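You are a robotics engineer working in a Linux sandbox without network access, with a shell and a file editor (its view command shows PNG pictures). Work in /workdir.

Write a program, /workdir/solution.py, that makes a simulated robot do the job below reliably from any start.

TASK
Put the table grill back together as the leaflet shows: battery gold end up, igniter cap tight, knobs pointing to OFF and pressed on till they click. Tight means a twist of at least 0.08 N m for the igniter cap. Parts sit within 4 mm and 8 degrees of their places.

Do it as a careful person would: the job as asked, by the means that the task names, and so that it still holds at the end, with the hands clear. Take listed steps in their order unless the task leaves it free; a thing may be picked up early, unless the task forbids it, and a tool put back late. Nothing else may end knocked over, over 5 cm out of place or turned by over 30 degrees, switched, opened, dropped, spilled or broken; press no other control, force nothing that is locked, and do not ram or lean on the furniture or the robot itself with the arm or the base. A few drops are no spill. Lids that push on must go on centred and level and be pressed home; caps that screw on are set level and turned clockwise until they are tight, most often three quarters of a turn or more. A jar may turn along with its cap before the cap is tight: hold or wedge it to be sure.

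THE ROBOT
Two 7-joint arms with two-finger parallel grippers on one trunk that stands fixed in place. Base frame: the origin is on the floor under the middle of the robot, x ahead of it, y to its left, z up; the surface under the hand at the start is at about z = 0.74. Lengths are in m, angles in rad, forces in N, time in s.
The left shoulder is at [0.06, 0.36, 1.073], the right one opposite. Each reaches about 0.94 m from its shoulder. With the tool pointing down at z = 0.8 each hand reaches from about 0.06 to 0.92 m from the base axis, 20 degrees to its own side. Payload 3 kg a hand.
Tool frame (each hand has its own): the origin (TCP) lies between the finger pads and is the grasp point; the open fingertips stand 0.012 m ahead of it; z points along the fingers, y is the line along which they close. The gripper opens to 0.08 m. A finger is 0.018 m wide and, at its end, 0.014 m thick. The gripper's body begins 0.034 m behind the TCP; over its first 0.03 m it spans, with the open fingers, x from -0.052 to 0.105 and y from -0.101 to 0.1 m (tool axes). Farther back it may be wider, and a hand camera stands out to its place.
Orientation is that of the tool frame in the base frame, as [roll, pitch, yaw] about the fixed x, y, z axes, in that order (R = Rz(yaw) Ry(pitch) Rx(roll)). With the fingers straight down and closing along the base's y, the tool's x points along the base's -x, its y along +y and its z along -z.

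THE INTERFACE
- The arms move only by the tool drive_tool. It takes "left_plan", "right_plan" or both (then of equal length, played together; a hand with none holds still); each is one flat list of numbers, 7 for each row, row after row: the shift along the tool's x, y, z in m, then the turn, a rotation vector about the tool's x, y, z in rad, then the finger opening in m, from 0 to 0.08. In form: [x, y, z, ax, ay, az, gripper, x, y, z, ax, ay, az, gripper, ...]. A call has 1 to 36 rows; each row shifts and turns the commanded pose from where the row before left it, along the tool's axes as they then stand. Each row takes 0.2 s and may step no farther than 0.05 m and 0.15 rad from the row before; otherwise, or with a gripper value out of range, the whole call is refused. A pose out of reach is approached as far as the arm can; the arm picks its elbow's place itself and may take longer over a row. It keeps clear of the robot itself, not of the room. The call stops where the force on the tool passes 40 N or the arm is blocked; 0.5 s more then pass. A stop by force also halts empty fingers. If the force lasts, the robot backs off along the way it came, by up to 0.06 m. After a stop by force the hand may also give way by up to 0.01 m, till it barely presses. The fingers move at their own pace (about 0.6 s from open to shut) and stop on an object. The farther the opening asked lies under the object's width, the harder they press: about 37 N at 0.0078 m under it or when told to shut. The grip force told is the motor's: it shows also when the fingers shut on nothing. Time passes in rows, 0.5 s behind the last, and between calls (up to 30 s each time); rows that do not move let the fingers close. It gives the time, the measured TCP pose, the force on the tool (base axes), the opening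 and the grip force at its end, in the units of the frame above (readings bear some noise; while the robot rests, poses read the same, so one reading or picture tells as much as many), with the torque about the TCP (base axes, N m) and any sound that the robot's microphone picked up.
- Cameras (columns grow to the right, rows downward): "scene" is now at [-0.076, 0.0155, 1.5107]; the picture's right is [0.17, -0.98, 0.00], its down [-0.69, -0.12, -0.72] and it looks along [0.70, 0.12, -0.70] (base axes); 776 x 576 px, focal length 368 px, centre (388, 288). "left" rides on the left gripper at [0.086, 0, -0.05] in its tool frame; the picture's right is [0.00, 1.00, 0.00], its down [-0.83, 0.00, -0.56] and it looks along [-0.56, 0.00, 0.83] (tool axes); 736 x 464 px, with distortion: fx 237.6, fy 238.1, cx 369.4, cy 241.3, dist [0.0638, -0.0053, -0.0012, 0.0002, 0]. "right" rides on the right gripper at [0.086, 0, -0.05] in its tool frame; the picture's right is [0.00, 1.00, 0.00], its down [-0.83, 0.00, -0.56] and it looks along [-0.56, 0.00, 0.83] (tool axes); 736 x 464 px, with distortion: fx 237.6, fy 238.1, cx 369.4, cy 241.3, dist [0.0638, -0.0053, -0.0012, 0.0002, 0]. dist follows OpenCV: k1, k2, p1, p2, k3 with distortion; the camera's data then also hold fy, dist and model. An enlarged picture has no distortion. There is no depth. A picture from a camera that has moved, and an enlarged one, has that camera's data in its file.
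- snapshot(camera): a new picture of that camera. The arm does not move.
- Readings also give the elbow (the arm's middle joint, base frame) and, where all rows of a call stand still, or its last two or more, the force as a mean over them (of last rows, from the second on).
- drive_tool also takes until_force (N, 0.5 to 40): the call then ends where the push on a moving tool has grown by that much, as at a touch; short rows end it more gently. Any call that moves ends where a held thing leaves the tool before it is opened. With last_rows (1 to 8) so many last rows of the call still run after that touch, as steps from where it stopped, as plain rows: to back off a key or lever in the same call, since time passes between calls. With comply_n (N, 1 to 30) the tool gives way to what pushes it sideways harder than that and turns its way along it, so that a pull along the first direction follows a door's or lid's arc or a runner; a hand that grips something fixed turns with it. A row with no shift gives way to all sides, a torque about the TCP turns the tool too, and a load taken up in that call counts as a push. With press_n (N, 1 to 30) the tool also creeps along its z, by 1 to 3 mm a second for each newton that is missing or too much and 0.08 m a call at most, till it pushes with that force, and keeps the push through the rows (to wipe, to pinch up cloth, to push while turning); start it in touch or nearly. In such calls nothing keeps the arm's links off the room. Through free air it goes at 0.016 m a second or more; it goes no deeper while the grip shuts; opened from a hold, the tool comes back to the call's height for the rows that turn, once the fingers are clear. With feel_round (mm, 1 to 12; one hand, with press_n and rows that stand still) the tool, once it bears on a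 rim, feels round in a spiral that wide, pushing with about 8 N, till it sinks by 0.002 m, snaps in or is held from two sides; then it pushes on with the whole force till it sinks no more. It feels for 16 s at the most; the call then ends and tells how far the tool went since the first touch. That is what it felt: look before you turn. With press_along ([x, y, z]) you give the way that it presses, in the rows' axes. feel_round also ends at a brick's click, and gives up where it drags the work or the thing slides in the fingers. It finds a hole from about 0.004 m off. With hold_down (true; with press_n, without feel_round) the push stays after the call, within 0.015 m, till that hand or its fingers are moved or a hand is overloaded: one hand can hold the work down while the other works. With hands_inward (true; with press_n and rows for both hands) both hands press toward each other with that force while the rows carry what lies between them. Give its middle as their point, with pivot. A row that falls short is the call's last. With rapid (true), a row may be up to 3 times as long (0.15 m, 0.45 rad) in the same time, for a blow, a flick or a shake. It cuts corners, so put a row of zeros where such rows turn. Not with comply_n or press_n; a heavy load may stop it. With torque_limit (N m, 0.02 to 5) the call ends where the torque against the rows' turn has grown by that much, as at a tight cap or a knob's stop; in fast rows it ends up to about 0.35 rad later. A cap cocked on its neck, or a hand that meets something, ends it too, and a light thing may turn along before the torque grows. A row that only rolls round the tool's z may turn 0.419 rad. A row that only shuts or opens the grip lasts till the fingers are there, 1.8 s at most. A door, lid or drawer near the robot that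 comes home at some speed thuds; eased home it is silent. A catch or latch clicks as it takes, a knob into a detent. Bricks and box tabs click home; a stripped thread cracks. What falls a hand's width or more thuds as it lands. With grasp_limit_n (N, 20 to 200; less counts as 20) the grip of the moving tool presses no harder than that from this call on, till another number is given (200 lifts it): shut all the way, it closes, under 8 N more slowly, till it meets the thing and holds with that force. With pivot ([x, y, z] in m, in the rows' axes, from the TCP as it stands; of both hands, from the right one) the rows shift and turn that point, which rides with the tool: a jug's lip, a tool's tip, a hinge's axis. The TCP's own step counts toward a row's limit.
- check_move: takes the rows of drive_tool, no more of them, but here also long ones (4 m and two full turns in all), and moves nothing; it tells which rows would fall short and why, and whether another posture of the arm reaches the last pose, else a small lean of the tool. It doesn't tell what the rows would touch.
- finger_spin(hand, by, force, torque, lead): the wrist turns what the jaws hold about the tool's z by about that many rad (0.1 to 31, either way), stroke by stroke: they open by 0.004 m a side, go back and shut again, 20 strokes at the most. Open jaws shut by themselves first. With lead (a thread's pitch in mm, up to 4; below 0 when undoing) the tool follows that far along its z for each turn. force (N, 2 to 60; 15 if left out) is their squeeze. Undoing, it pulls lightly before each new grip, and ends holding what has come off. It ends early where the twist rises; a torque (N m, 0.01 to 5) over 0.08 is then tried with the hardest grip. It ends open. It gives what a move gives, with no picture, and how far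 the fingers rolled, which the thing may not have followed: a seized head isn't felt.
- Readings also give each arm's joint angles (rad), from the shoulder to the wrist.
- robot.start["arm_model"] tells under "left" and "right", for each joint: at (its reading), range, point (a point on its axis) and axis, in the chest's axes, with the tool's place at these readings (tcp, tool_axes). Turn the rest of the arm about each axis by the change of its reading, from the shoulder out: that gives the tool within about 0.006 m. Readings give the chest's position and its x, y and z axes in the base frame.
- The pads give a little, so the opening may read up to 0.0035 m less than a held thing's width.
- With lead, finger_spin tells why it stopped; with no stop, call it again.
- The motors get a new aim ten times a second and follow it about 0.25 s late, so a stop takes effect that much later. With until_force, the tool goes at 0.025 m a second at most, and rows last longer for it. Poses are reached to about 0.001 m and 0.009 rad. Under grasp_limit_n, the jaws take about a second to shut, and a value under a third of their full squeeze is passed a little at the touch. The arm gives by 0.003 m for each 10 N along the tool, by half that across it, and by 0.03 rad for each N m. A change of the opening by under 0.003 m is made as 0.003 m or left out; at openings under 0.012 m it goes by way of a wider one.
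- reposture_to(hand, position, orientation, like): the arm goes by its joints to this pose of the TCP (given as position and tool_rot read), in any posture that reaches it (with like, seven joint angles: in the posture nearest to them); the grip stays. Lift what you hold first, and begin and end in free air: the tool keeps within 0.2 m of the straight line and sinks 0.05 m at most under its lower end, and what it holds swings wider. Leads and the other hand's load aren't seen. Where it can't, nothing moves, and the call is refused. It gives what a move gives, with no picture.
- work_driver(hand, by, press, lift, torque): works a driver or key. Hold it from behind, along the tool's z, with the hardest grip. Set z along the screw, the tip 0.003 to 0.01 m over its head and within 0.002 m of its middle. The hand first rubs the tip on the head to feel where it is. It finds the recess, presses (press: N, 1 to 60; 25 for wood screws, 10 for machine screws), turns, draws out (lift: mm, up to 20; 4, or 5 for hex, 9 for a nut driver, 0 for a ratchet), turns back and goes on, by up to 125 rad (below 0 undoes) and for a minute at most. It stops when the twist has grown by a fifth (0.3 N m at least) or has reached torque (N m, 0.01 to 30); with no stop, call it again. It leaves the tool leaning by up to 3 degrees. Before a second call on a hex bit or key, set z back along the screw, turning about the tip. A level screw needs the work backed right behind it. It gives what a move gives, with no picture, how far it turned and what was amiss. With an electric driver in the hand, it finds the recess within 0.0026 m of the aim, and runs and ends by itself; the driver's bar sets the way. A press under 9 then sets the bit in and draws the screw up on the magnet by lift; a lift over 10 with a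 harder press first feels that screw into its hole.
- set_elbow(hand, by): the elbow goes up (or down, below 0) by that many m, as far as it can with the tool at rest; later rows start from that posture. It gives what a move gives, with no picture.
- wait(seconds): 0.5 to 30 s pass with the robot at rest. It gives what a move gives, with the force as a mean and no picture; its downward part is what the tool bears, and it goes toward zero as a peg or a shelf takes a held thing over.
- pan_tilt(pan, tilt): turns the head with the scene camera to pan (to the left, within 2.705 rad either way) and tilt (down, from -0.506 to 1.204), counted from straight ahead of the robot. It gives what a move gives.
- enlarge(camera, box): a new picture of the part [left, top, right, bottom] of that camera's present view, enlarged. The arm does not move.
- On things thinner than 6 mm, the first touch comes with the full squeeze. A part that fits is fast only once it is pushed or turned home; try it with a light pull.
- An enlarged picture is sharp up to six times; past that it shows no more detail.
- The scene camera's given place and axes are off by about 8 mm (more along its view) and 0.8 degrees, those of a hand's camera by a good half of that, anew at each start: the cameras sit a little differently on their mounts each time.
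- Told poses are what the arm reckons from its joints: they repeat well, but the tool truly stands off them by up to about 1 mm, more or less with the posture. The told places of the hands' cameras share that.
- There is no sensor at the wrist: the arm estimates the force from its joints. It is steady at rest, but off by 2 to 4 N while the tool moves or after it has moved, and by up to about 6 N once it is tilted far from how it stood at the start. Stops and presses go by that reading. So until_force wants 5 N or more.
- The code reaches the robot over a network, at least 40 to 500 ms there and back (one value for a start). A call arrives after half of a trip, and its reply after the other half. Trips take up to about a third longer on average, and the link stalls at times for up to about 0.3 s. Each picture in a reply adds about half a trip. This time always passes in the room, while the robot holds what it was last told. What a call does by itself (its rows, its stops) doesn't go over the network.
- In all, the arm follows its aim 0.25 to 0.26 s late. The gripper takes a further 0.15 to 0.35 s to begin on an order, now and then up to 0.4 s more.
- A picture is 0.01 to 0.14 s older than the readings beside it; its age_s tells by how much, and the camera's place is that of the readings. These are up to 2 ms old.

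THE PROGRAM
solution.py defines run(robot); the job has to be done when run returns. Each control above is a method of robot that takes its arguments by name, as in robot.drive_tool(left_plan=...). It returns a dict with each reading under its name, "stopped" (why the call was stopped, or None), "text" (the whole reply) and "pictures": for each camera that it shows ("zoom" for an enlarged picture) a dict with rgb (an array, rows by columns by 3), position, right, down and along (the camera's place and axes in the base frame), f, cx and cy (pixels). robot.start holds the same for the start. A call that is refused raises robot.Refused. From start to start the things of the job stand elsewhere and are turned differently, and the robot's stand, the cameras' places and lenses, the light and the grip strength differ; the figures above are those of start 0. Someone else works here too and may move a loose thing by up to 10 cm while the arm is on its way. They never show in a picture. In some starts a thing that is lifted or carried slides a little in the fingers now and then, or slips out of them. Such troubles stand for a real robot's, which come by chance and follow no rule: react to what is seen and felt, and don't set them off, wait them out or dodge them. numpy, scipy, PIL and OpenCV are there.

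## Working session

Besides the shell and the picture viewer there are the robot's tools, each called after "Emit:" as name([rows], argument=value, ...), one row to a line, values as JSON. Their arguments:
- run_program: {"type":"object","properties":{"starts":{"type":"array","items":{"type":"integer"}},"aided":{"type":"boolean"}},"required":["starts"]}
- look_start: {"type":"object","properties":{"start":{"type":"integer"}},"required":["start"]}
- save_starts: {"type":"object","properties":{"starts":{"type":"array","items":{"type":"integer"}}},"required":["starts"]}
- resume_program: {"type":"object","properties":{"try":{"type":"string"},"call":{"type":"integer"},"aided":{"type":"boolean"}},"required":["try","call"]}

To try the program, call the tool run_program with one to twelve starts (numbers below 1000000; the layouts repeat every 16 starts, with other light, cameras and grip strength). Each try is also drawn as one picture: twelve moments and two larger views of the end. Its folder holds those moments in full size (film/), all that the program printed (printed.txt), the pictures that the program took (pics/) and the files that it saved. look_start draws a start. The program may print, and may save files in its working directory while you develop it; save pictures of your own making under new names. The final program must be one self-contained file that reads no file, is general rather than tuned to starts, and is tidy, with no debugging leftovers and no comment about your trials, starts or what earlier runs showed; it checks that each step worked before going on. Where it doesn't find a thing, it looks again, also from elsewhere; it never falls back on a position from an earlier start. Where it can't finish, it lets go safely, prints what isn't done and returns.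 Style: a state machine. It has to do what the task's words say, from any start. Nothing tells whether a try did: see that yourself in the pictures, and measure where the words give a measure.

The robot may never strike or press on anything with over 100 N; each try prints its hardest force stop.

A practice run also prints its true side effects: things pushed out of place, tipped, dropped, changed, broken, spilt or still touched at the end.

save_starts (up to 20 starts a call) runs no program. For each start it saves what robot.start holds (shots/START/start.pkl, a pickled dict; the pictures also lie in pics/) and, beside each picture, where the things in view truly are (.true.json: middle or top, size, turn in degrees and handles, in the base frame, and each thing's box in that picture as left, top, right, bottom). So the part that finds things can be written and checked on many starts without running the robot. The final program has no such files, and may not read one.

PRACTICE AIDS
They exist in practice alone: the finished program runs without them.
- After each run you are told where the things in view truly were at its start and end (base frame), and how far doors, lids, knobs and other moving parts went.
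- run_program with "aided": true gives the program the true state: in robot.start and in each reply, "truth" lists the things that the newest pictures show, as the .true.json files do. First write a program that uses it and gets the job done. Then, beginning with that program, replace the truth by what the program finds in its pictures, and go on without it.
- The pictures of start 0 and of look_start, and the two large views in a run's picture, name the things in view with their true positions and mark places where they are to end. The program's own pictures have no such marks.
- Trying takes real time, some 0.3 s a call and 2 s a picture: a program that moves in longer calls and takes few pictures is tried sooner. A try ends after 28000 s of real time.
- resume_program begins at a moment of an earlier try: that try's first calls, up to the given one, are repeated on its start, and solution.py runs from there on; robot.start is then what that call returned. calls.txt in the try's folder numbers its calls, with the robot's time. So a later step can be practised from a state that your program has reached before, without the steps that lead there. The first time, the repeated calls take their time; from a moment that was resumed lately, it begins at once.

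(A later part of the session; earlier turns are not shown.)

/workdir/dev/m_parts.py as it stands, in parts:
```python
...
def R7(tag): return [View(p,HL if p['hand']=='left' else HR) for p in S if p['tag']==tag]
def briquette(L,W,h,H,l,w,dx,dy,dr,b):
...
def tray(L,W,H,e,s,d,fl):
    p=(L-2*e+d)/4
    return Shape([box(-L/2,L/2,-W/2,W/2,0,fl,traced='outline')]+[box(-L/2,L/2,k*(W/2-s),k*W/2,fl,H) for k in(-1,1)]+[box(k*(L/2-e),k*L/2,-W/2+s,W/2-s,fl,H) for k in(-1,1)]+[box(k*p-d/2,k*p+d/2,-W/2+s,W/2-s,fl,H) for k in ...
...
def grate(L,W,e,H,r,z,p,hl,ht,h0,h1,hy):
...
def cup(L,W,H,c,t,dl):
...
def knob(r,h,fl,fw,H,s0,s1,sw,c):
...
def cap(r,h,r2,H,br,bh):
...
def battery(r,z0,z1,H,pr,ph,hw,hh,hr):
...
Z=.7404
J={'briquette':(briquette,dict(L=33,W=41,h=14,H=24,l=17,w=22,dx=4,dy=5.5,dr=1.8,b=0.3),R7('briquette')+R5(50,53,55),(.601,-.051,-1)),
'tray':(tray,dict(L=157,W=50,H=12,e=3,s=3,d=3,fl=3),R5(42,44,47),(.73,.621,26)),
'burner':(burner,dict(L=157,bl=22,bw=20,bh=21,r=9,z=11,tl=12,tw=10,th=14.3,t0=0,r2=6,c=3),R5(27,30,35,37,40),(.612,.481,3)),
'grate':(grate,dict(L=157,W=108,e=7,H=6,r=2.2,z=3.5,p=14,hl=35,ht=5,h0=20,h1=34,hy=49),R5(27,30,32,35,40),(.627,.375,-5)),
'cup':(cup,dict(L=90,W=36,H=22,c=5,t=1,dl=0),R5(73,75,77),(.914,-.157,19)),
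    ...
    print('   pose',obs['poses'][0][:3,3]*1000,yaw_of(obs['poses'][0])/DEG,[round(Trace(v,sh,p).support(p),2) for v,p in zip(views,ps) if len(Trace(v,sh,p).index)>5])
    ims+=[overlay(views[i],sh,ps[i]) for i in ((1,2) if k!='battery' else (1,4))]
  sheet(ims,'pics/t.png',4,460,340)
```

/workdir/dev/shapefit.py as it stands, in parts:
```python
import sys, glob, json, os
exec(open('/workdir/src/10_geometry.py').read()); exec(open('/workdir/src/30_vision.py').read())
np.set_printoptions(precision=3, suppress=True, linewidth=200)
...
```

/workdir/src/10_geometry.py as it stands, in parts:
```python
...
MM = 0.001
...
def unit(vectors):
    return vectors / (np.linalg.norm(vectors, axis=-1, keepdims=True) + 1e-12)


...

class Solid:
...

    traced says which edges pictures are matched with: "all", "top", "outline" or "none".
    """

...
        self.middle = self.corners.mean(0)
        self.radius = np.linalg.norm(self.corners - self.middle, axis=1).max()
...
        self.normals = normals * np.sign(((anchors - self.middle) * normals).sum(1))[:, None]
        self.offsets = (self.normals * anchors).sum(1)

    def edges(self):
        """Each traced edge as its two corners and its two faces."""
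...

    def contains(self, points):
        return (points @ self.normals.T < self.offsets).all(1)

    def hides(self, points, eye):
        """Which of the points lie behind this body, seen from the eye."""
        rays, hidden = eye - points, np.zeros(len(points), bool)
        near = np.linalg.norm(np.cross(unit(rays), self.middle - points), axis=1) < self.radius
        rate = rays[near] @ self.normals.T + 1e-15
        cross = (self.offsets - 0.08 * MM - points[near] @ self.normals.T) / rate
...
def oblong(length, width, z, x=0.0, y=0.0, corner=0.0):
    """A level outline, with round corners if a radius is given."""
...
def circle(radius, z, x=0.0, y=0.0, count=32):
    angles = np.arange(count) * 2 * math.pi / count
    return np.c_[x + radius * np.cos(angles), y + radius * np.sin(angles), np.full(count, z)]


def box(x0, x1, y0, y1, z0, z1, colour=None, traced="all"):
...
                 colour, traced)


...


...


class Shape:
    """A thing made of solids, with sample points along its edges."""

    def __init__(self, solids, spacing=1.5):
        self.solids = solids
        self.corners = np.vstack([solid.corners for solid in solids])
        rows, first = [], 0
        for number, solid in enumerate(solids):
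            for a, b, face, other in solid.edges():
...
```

View /workdir/pics/t.png

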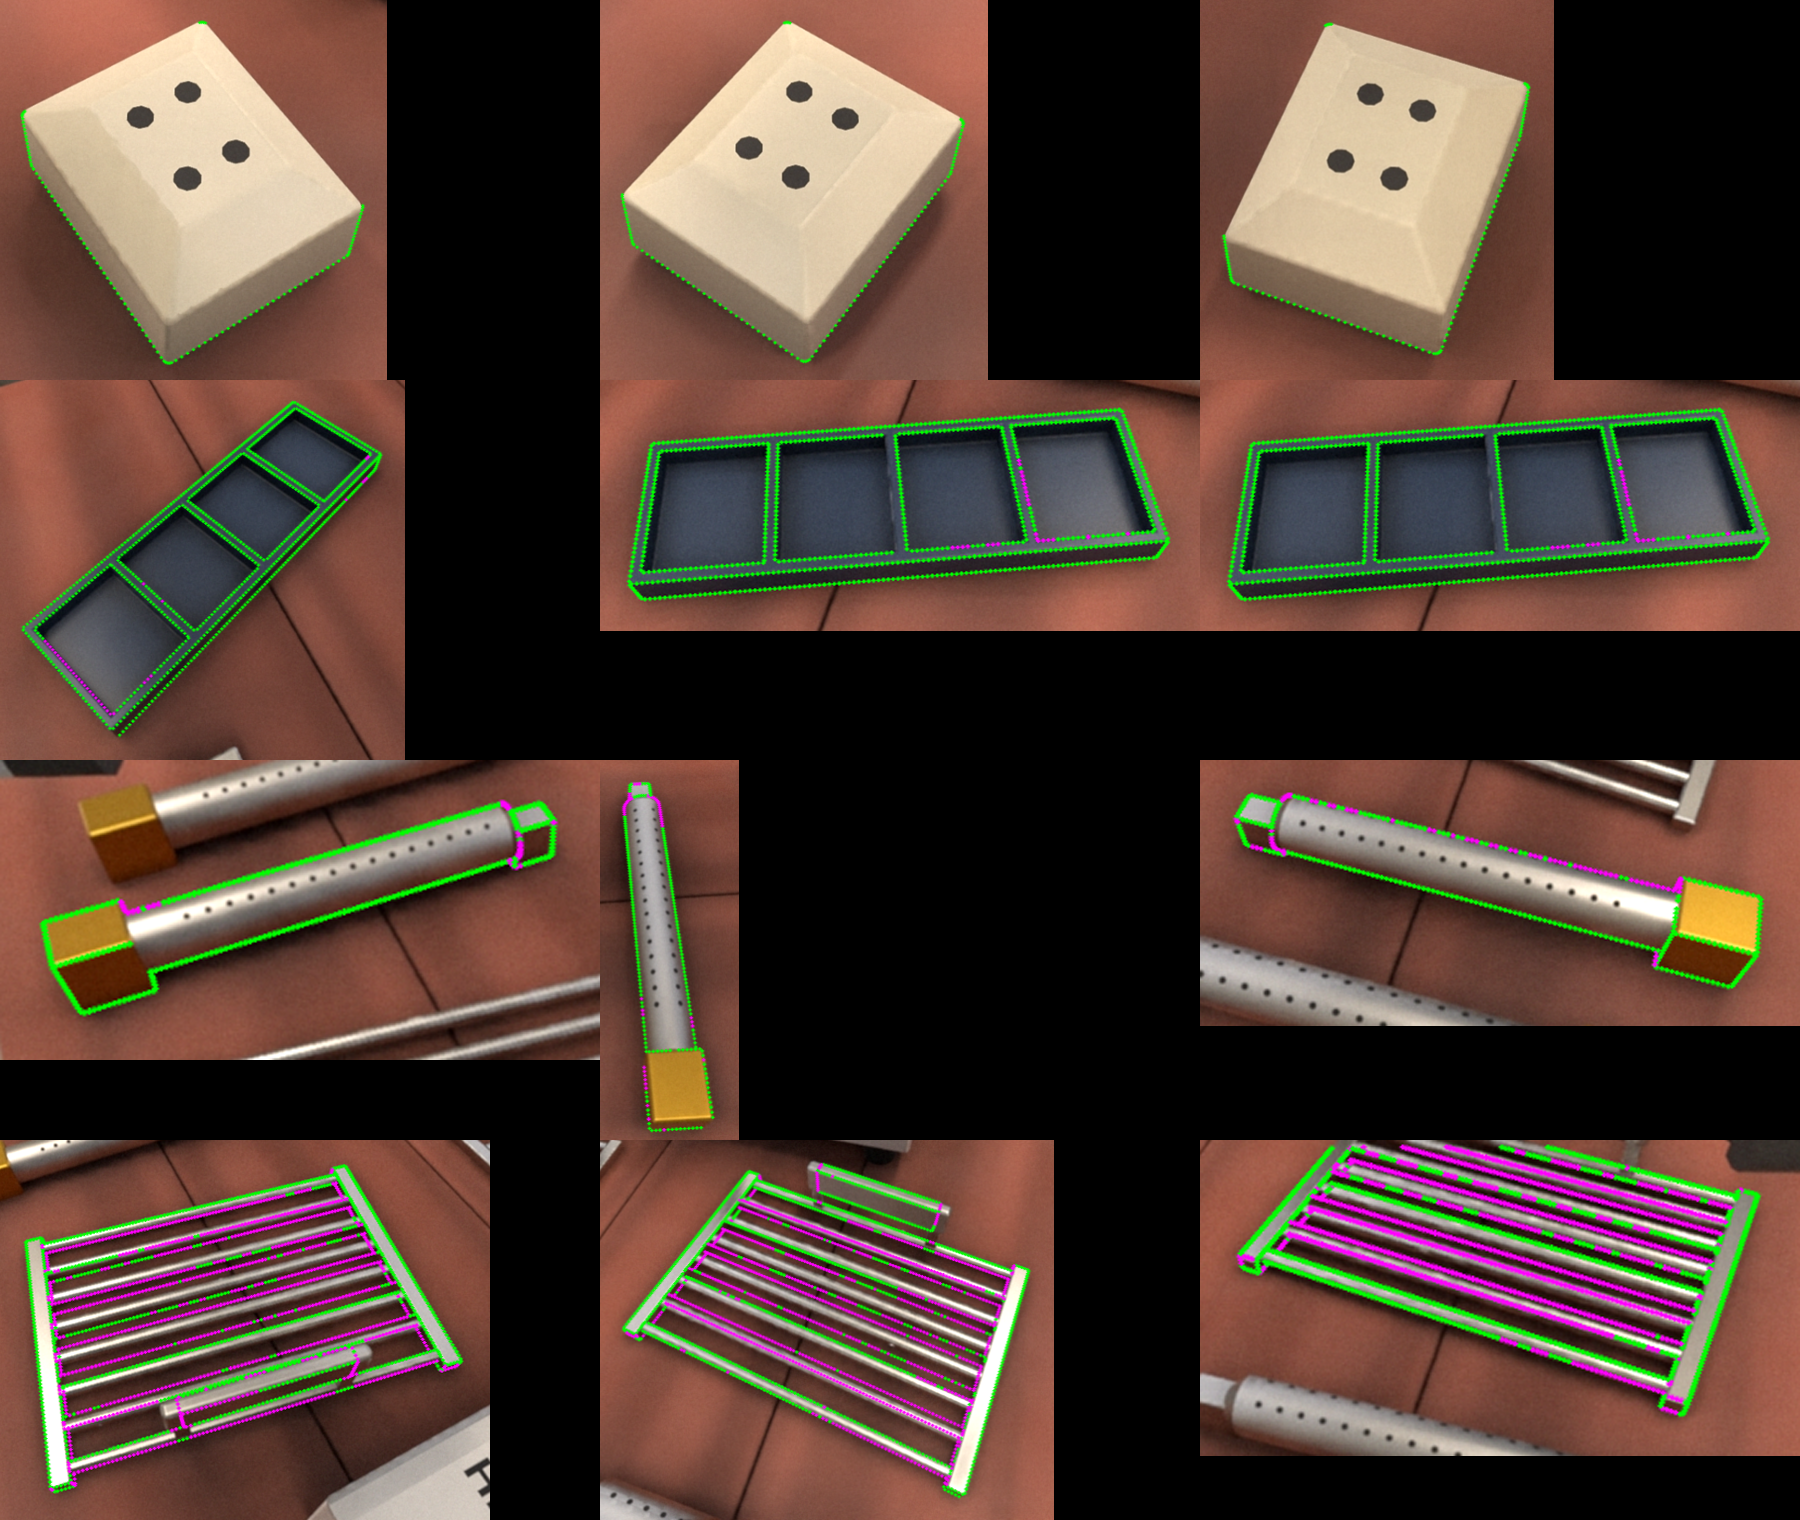

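```bash
cd /workdir; python3 - <<'EOF'
s=open('src/10_geometry.py').read()
a=s.index('class Solid:'); b=s.index('    def contains(self')
s=s[:a]+'''class Solid:
    """A convex body through a stack of outlines with equally many corners.

    traced says which edges pictures are matched with: "all", "top", "outline" or "none".
    """

    def __init__(self, rings, colour=None, traced="all"):
        rings = np.array(rings, float) * MM
        self.colour, self.traced, (self.levels, self.count) = colour, traced, rings.shape[:2]
        self.corners = rings.reshape(-1, 3)
        self.middle = self.corners.mean(0)
        self.radius = np.linalg.norm(self.corners - self.middle, axis=1).max()
        low, high = rings[:-1], rings[1:]
        sides = np.cross(np.roll(low, -1, 1) - high, np.roll(high, -1, 1) - low).reshape(-1, 3)
        ends = [np.cross(ring, np.roll(ring, -1, 0)).sum(0) for ring in rings[[0, -1]]]
        normals, anchors = unit(np.vstack([sides, ends])), np.vstack([*low, rings[0, 0], rings[-1, 0]])
        self.normals = normals * np.sign(((anchors - self.middle) * normals).sum(1))[:, None]
        self.offsets = (self.normals * anchors).sum(1)

    def edges(self):
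        """Each traced edge as its two corners and its two faces."""
        n, top = self.count, self.levels - 1
        levels = {"none": [], "top": [top]}.get(self.traced, range(self.levels))
        for level, i in itertools.product(levels, range(n)):
            here = level * n + i
            yield here, level * n + (i + 1) % n, here - n if level else -2, here if level < top else -1
            if level < top:
                yield here, here + n, here, level * n + (i - 1) % n

'''+s[b:]
a=s.index('def box('); b=s.index('class Shape:')
s=s[:a]+'''def box(x0, x1, y0, y1, z0, z1, colour=None, traced="all"):
    return Solid([oblong(abs(x1 - x0), abs(y1 - y0), z, (x0 + x1) / 2, (y0 + y1) / 2) for z in (z0, z1)],
                 colour, traced)


def post(profile, colour=None, traced="all", x=0.0, y=0.0, count=32):
    """An upright round body from pairs of radius and height."""
    return Solid([circle(radius, z, x, y, count) for radius, z in profile], colour, traced)


def rod(profile, y, z, colour=None, count=24):
    """A round body along x from pairs of radius and x."""
    return Solid([circle(radius, x, y, z, count)[:, [2, 0, 1]] for radius, x in profile], colour, "outline")


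'''+s[b:]
open('src/10_geometry.py','w').write(s)
s=open('dev/m_parts.py').read()
a=s.index('def briquette'); b=s.index('Z=.7404')
s=s[:a]+'''def briquette(L,W,h,H,l,w,dx,dy,dr,b):
    return Shape([Solid([oblong(L,W,b,corner=1),oblong(L,W,h,corner=1),oblong(l,w,H,corner=1)],traced='outline')]+[post([(dr,H),(dr,H+.2)],traced='top',x=a*dx,y=c*dy,count=12) for a in(-1,1) for c in(-1,1)],1.0)
def tray(L,W,H,e,s,d,fl):
    p=(L-2*e+d)/4
    return Shape([box(-L/2,L/2,-W/2,W/2,0,fl,traced='outline')]+[box(-L/2,L/2,k*(W/2-s),k*W/2,fl,H) for k in(-1,1)]+[box(k*(L/2-e),k*L/2,-W/2+s,W/2-s,fl,H) for k in(-1,1)]+[box(k*p-d/2,k*p+d/2,-W/2+s,W/2-s,fl,H) for k in(-1,0,1)])
def burner(L,bl,bw,bh,r,z,tl,tw,th,t0,r2,c):
    return Shape([box(-L/2,-L/2+bl,-bw/2,bw/2,0,bh),rod([(r,-L/2+bl),(r,L/2-tl-c),(r2,L/2-tl)],0,z),box(L/2-tl,L/2,-tw/2,tw/2,t0,th)])
def grate(L,W,e,H,r,z,p,hl,ht,h0,h1,hy):
    return Shape([box(k*(L/2-e),k*L/2,-W/2,W/2,0,H) for k in(-1,1)]+[rod([(r,-L/2+e-1),(r,L/2-e+1)],(k-3.5)*p,z,count=12) for k in range(8)]+[box(-hl,hl,-hy-ht/2,-hy+ht/2,h0,h1)])
def cup(L,W,H,c,t,dl):
    return Shape([Solid([oblong(L-dl,W-dl,0,corner=c),oblong(L,W,H,corner=c)],traced='top')])
def knob(r,h,fl,fw,H,s0,s1,sw,c):
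    return Shape([post([(r,0),(r,h)]),Solid([oblong(fl,fw,h,corner=c),oblong(fl,fw,H,corner=c)]),box(s0,s1,-sw/2,sw/2,H,H+.2,traced='top')],1.0)
def cap(r,h,r2,H,br,bh):
    return Shape([post([(r,0),(r,h),(r2,H)]),post([(br,H+.2),(br,bh)])],1.0)
def battery(r,z0,z1,H,pr,ph,hw,hh,hr):
    return Shape([post([(r,z0),(r,z1)],traced='outline'),post([(r+.01,z1+.3),(r+.01,H)]),post([(pr,H),(pr,ph)],count=16),box(-hw,hw,-hw,hw,0,hh)],1.0)
'''+s[b:]
s=s.replace("th=16,t0=0)","th=14.3,t0=0,r2=6,c=3)").replace("p=16,hl=30,ht=5,h0=20,h1=34,hy=48","p=14,hl=35,ht=5,h0=20,h1=34,hy=49").replace("e=8,H=6","e=7,H=6")
s=s.replace("for i in ((1,2,-1) if k!='battery' else (1,4,6))]","for i in ((1,2) if k!='battery' else (1,4))]").replace("3,600,380","4,460,340")
open('dev/m_parts.py','w').write(s)
EOF
python3 dev/m_parts.py briquette burner grate cup knob cap battery
```

```text
briquette [([601.4, -51.6], -0.9, 0.78), ([601.8, -50.0], -0.9, 0.44), ([600.3, -49.7], -1.1, 0.44), ([601.6, -50.4], -0.8, 0.53), ([602.4, -53.6], -1.0, 0.47), ([602.8, -51.6], -1.0, 0.64), ([601.8, -49.8], -0.3, 0.78), ([601.5, -53.4], -1.8, 0.71)]
L=33.20(±0.05), W=40.84(±0.06), h=14.11(±0.07), H=20.48(±0.06), l=17.00(±3.00), w=22.00(±3.00), dx=4.03(±0.02), dy=6.05(±0.02), dr=1.93(±0.01)
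   pose [601.319 -51.381 742.121] -0.9689893728386233 [1.0, 1.0, 1.0, 1.0, 1.0, 1.0, 1.0, 1.0]
burner [([611.9, 481.6], 2.7, 0.88), ([612.0, 481.9], 2.7, 0.8), ([611.8, 481.6], 2.8, 0.75), ([612.6, 481.6], 2.6, 0.74), ([612.7, 481.4], 2.7, 0.6)]
L=156.38(±0.25), bl=21.74(±0.11), bw=18.82(±0.11), bh=19.96(±0.17), r=8.94(±0.02), z=11.10(±0.16), tl=12.44(±0.29), tw=9.89(±0.16), th=14.28(±0.22), r2=6.56(±0.35), c=4.47(±0.39)
   pose [612.026 481.43  740.446] 2.7195950497514794 [0.95, 0.94, 0.85, 0.92, 0.79]
grate [([627.2, 375.6], -4.8, 0.75), ([626.8, 372.4], -5.0, 0.61), ([626.7, 374.4], -4.5, 0.56), ([626.8, 374.7], -4.7, 0.77), ([627.2, 373.8], -4.8, 0.81)]
L=156.06(±0.21), W=107.25(±0.19), e=6.94(±0.04), H=6.46(±0.17), r=1.80(±0.01), z=5.33(±0.18), p=13.83(±0.02), hl=35.40(±0.12), ht=5.21(±0.08), h0=19.33(±0.23), h1=33.28(±0.20), hy=48.61(±0.08)
   pose [627.005 375.522 740.189] -4.600366717877091 [0.87, 0.74, 0.87, 0.91, 0.93]
cup [([912.3, -156.8], 19.3, 0.84), ([913.8, -156.9], 19.2, 0.97), ([913.5, -157.2], 19.6, 0.86)]
L=89.68(±0.35), W=35.76(±0.14), H=21.23(±0.65), c=4.43(±0.16)
   pose [ 913.979 -156.586  740.392] 19.23606504242946 [1.0, 1.0, 0.99]
knob [([647.7, -202.6], 46.7, 0.55), ([665.6, -182.1], 47.8, 0.14), ([647.1, -203.2], 47.7, 0.56), ([662.5, -196.4], 48.7, 0.21), ([643.1, -205.6], 47.7, 0.48)]
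r=15.54(±0.05), h=8.81(±0.26), fl=27.20(±0.23), fw=10.24(±0.06), H=25.96(±0.24), s0=-0.02(±0.12), s1=13.67(±0.13), sw=4.44(±0.10), c=0.04(±0.24)
   pose [ 647.098 -202.849  740.648] 47.31216289788218 [0.63, 0.52, 0.62, 0.55, 0.56]
cap [([667.9, -285.7], 0.0, 0.48), ([668.4, -286.0], 0.0, 0.49), ([670.0, -286.5], 0.0, 0.37), ([670.1, -285.2], 0.0, 0.41), ([668.0, -285.4], 0.0, 0.69), ([668.3, -286.0], 0.0, 0.67), ([668.8, -284.7], 0.0, 0.57), ([668.3, -286.0], 0.0, 0.63), ([668.1, -285.3], 0.0, 0.62)]
r=15.37(±0.03), h=25.80(±0.09), r2=13.97(±0.02), H=28.87(±0.07), br=9.01(±0.02), bh=29.03(±0.09)
   pose [ 669.298 -285.874  740.433] 0.23525146871140162 [0.85, 0.88, 0.9, 0.91, 0.92, 0.94, 0.84, 0.91, 1.0]
battery [([761.2, -289.9], -2.6, 0.55), ([761.9, -288.0], -0.8, 0.63), ([761.5, -291.0], -0.9, 0.61), ([761.9, -288.0], -1.2, 0.55), ([761.7, -287.6], -0.9, 0.64), ([760.2, -289.1], -6.7, 0.56), ([762.1, -287.7], -0.9, 0.6), ([761.7, -290.9], -0.9, 0.62)]
r=6.97(±0.01), z1=38.36(±0.09), H=53.26(±0.10), pr=2.57(±0.02), ph=54.80(±0.10), hw=22.40(±0.03), hh=19.51(±0.06)
   pose [ 760.323 -289.367  740.545] -0.9674493800531385 [0.93, 0.94, 0.9, 0.99, 0.99, 0.99, 0.98, 0.98]
```

View /workdir/pics/t.png

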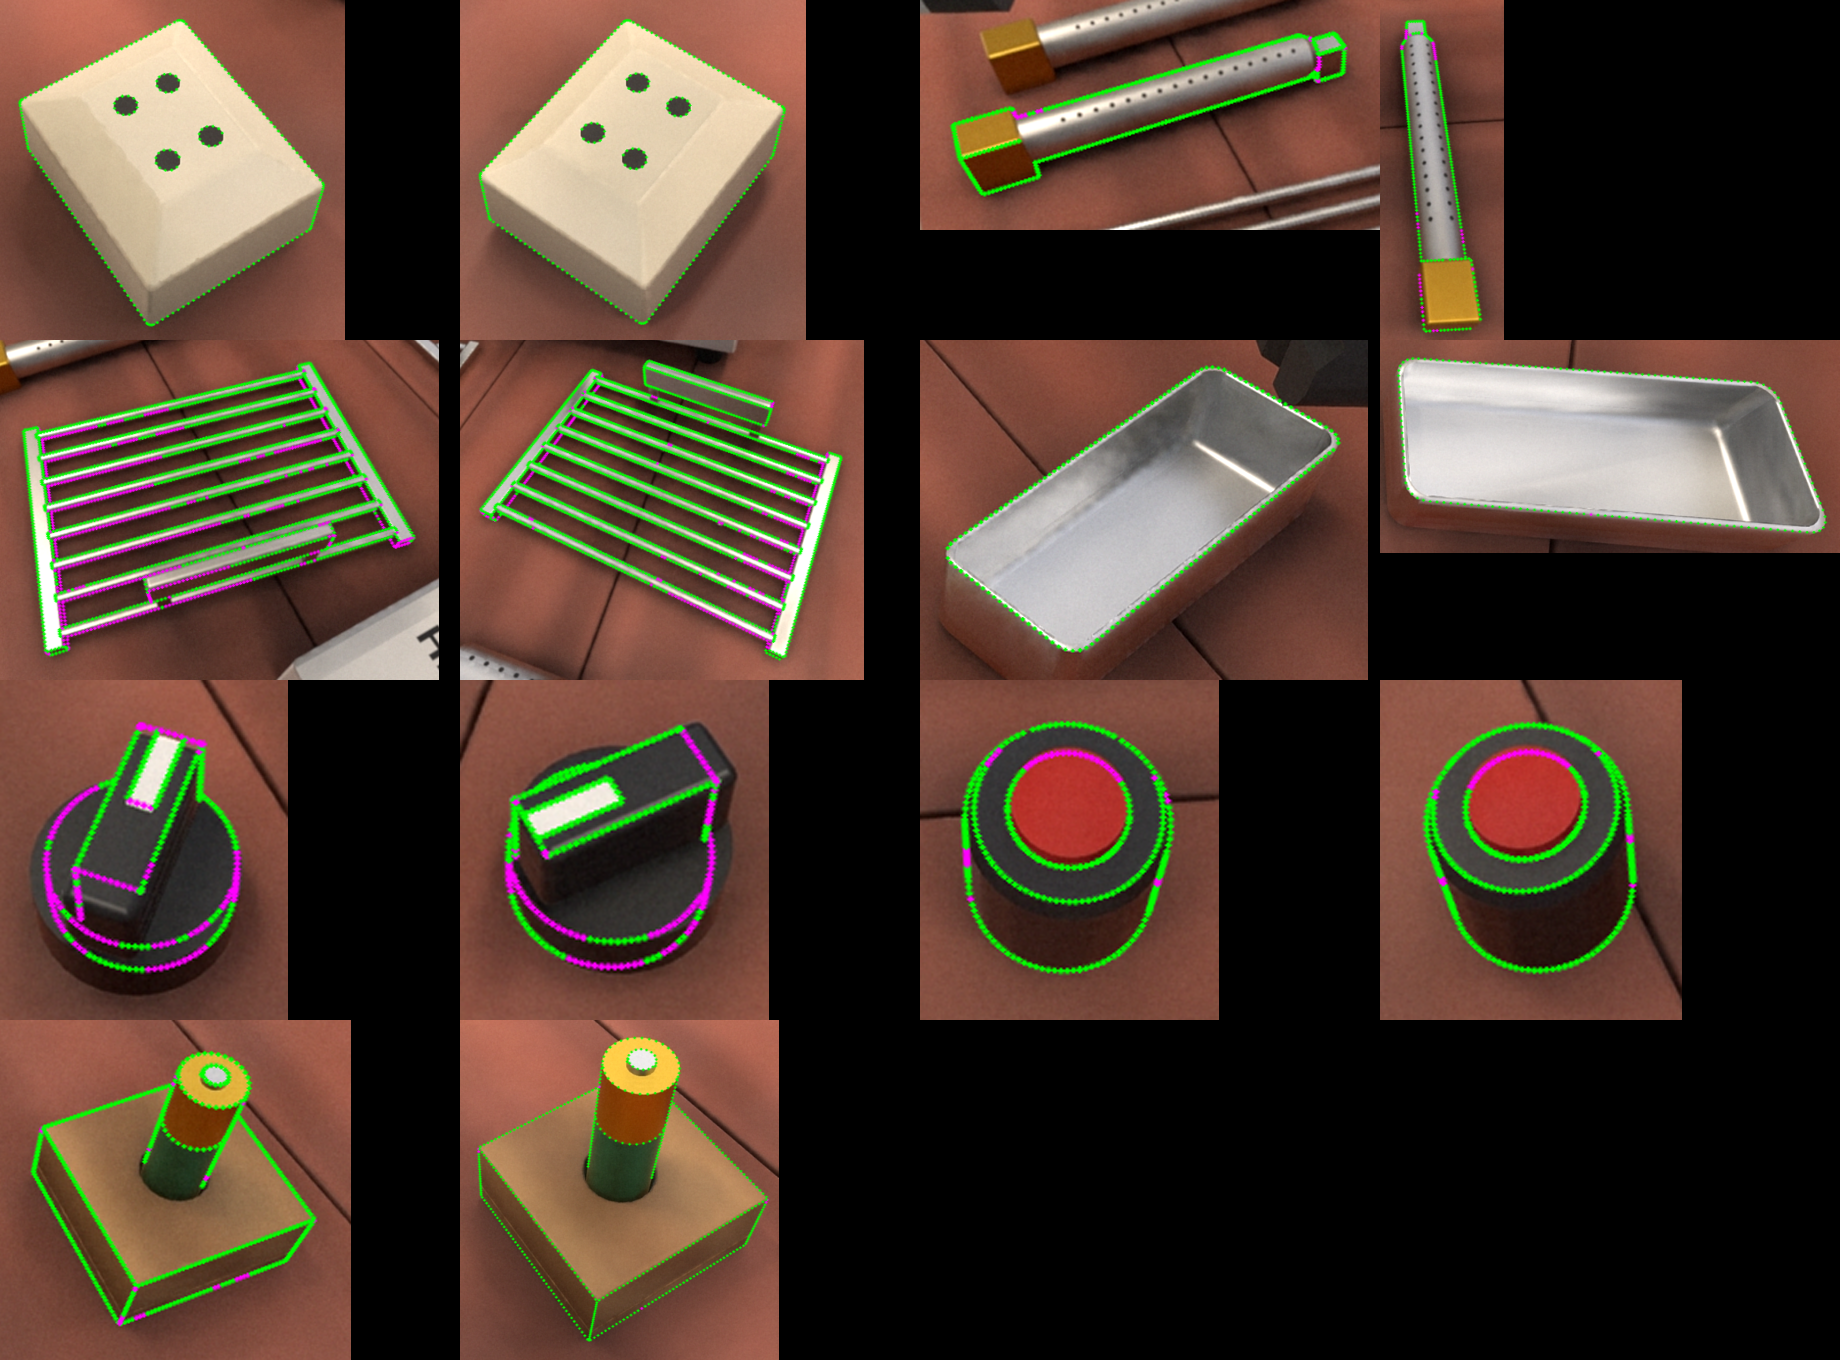

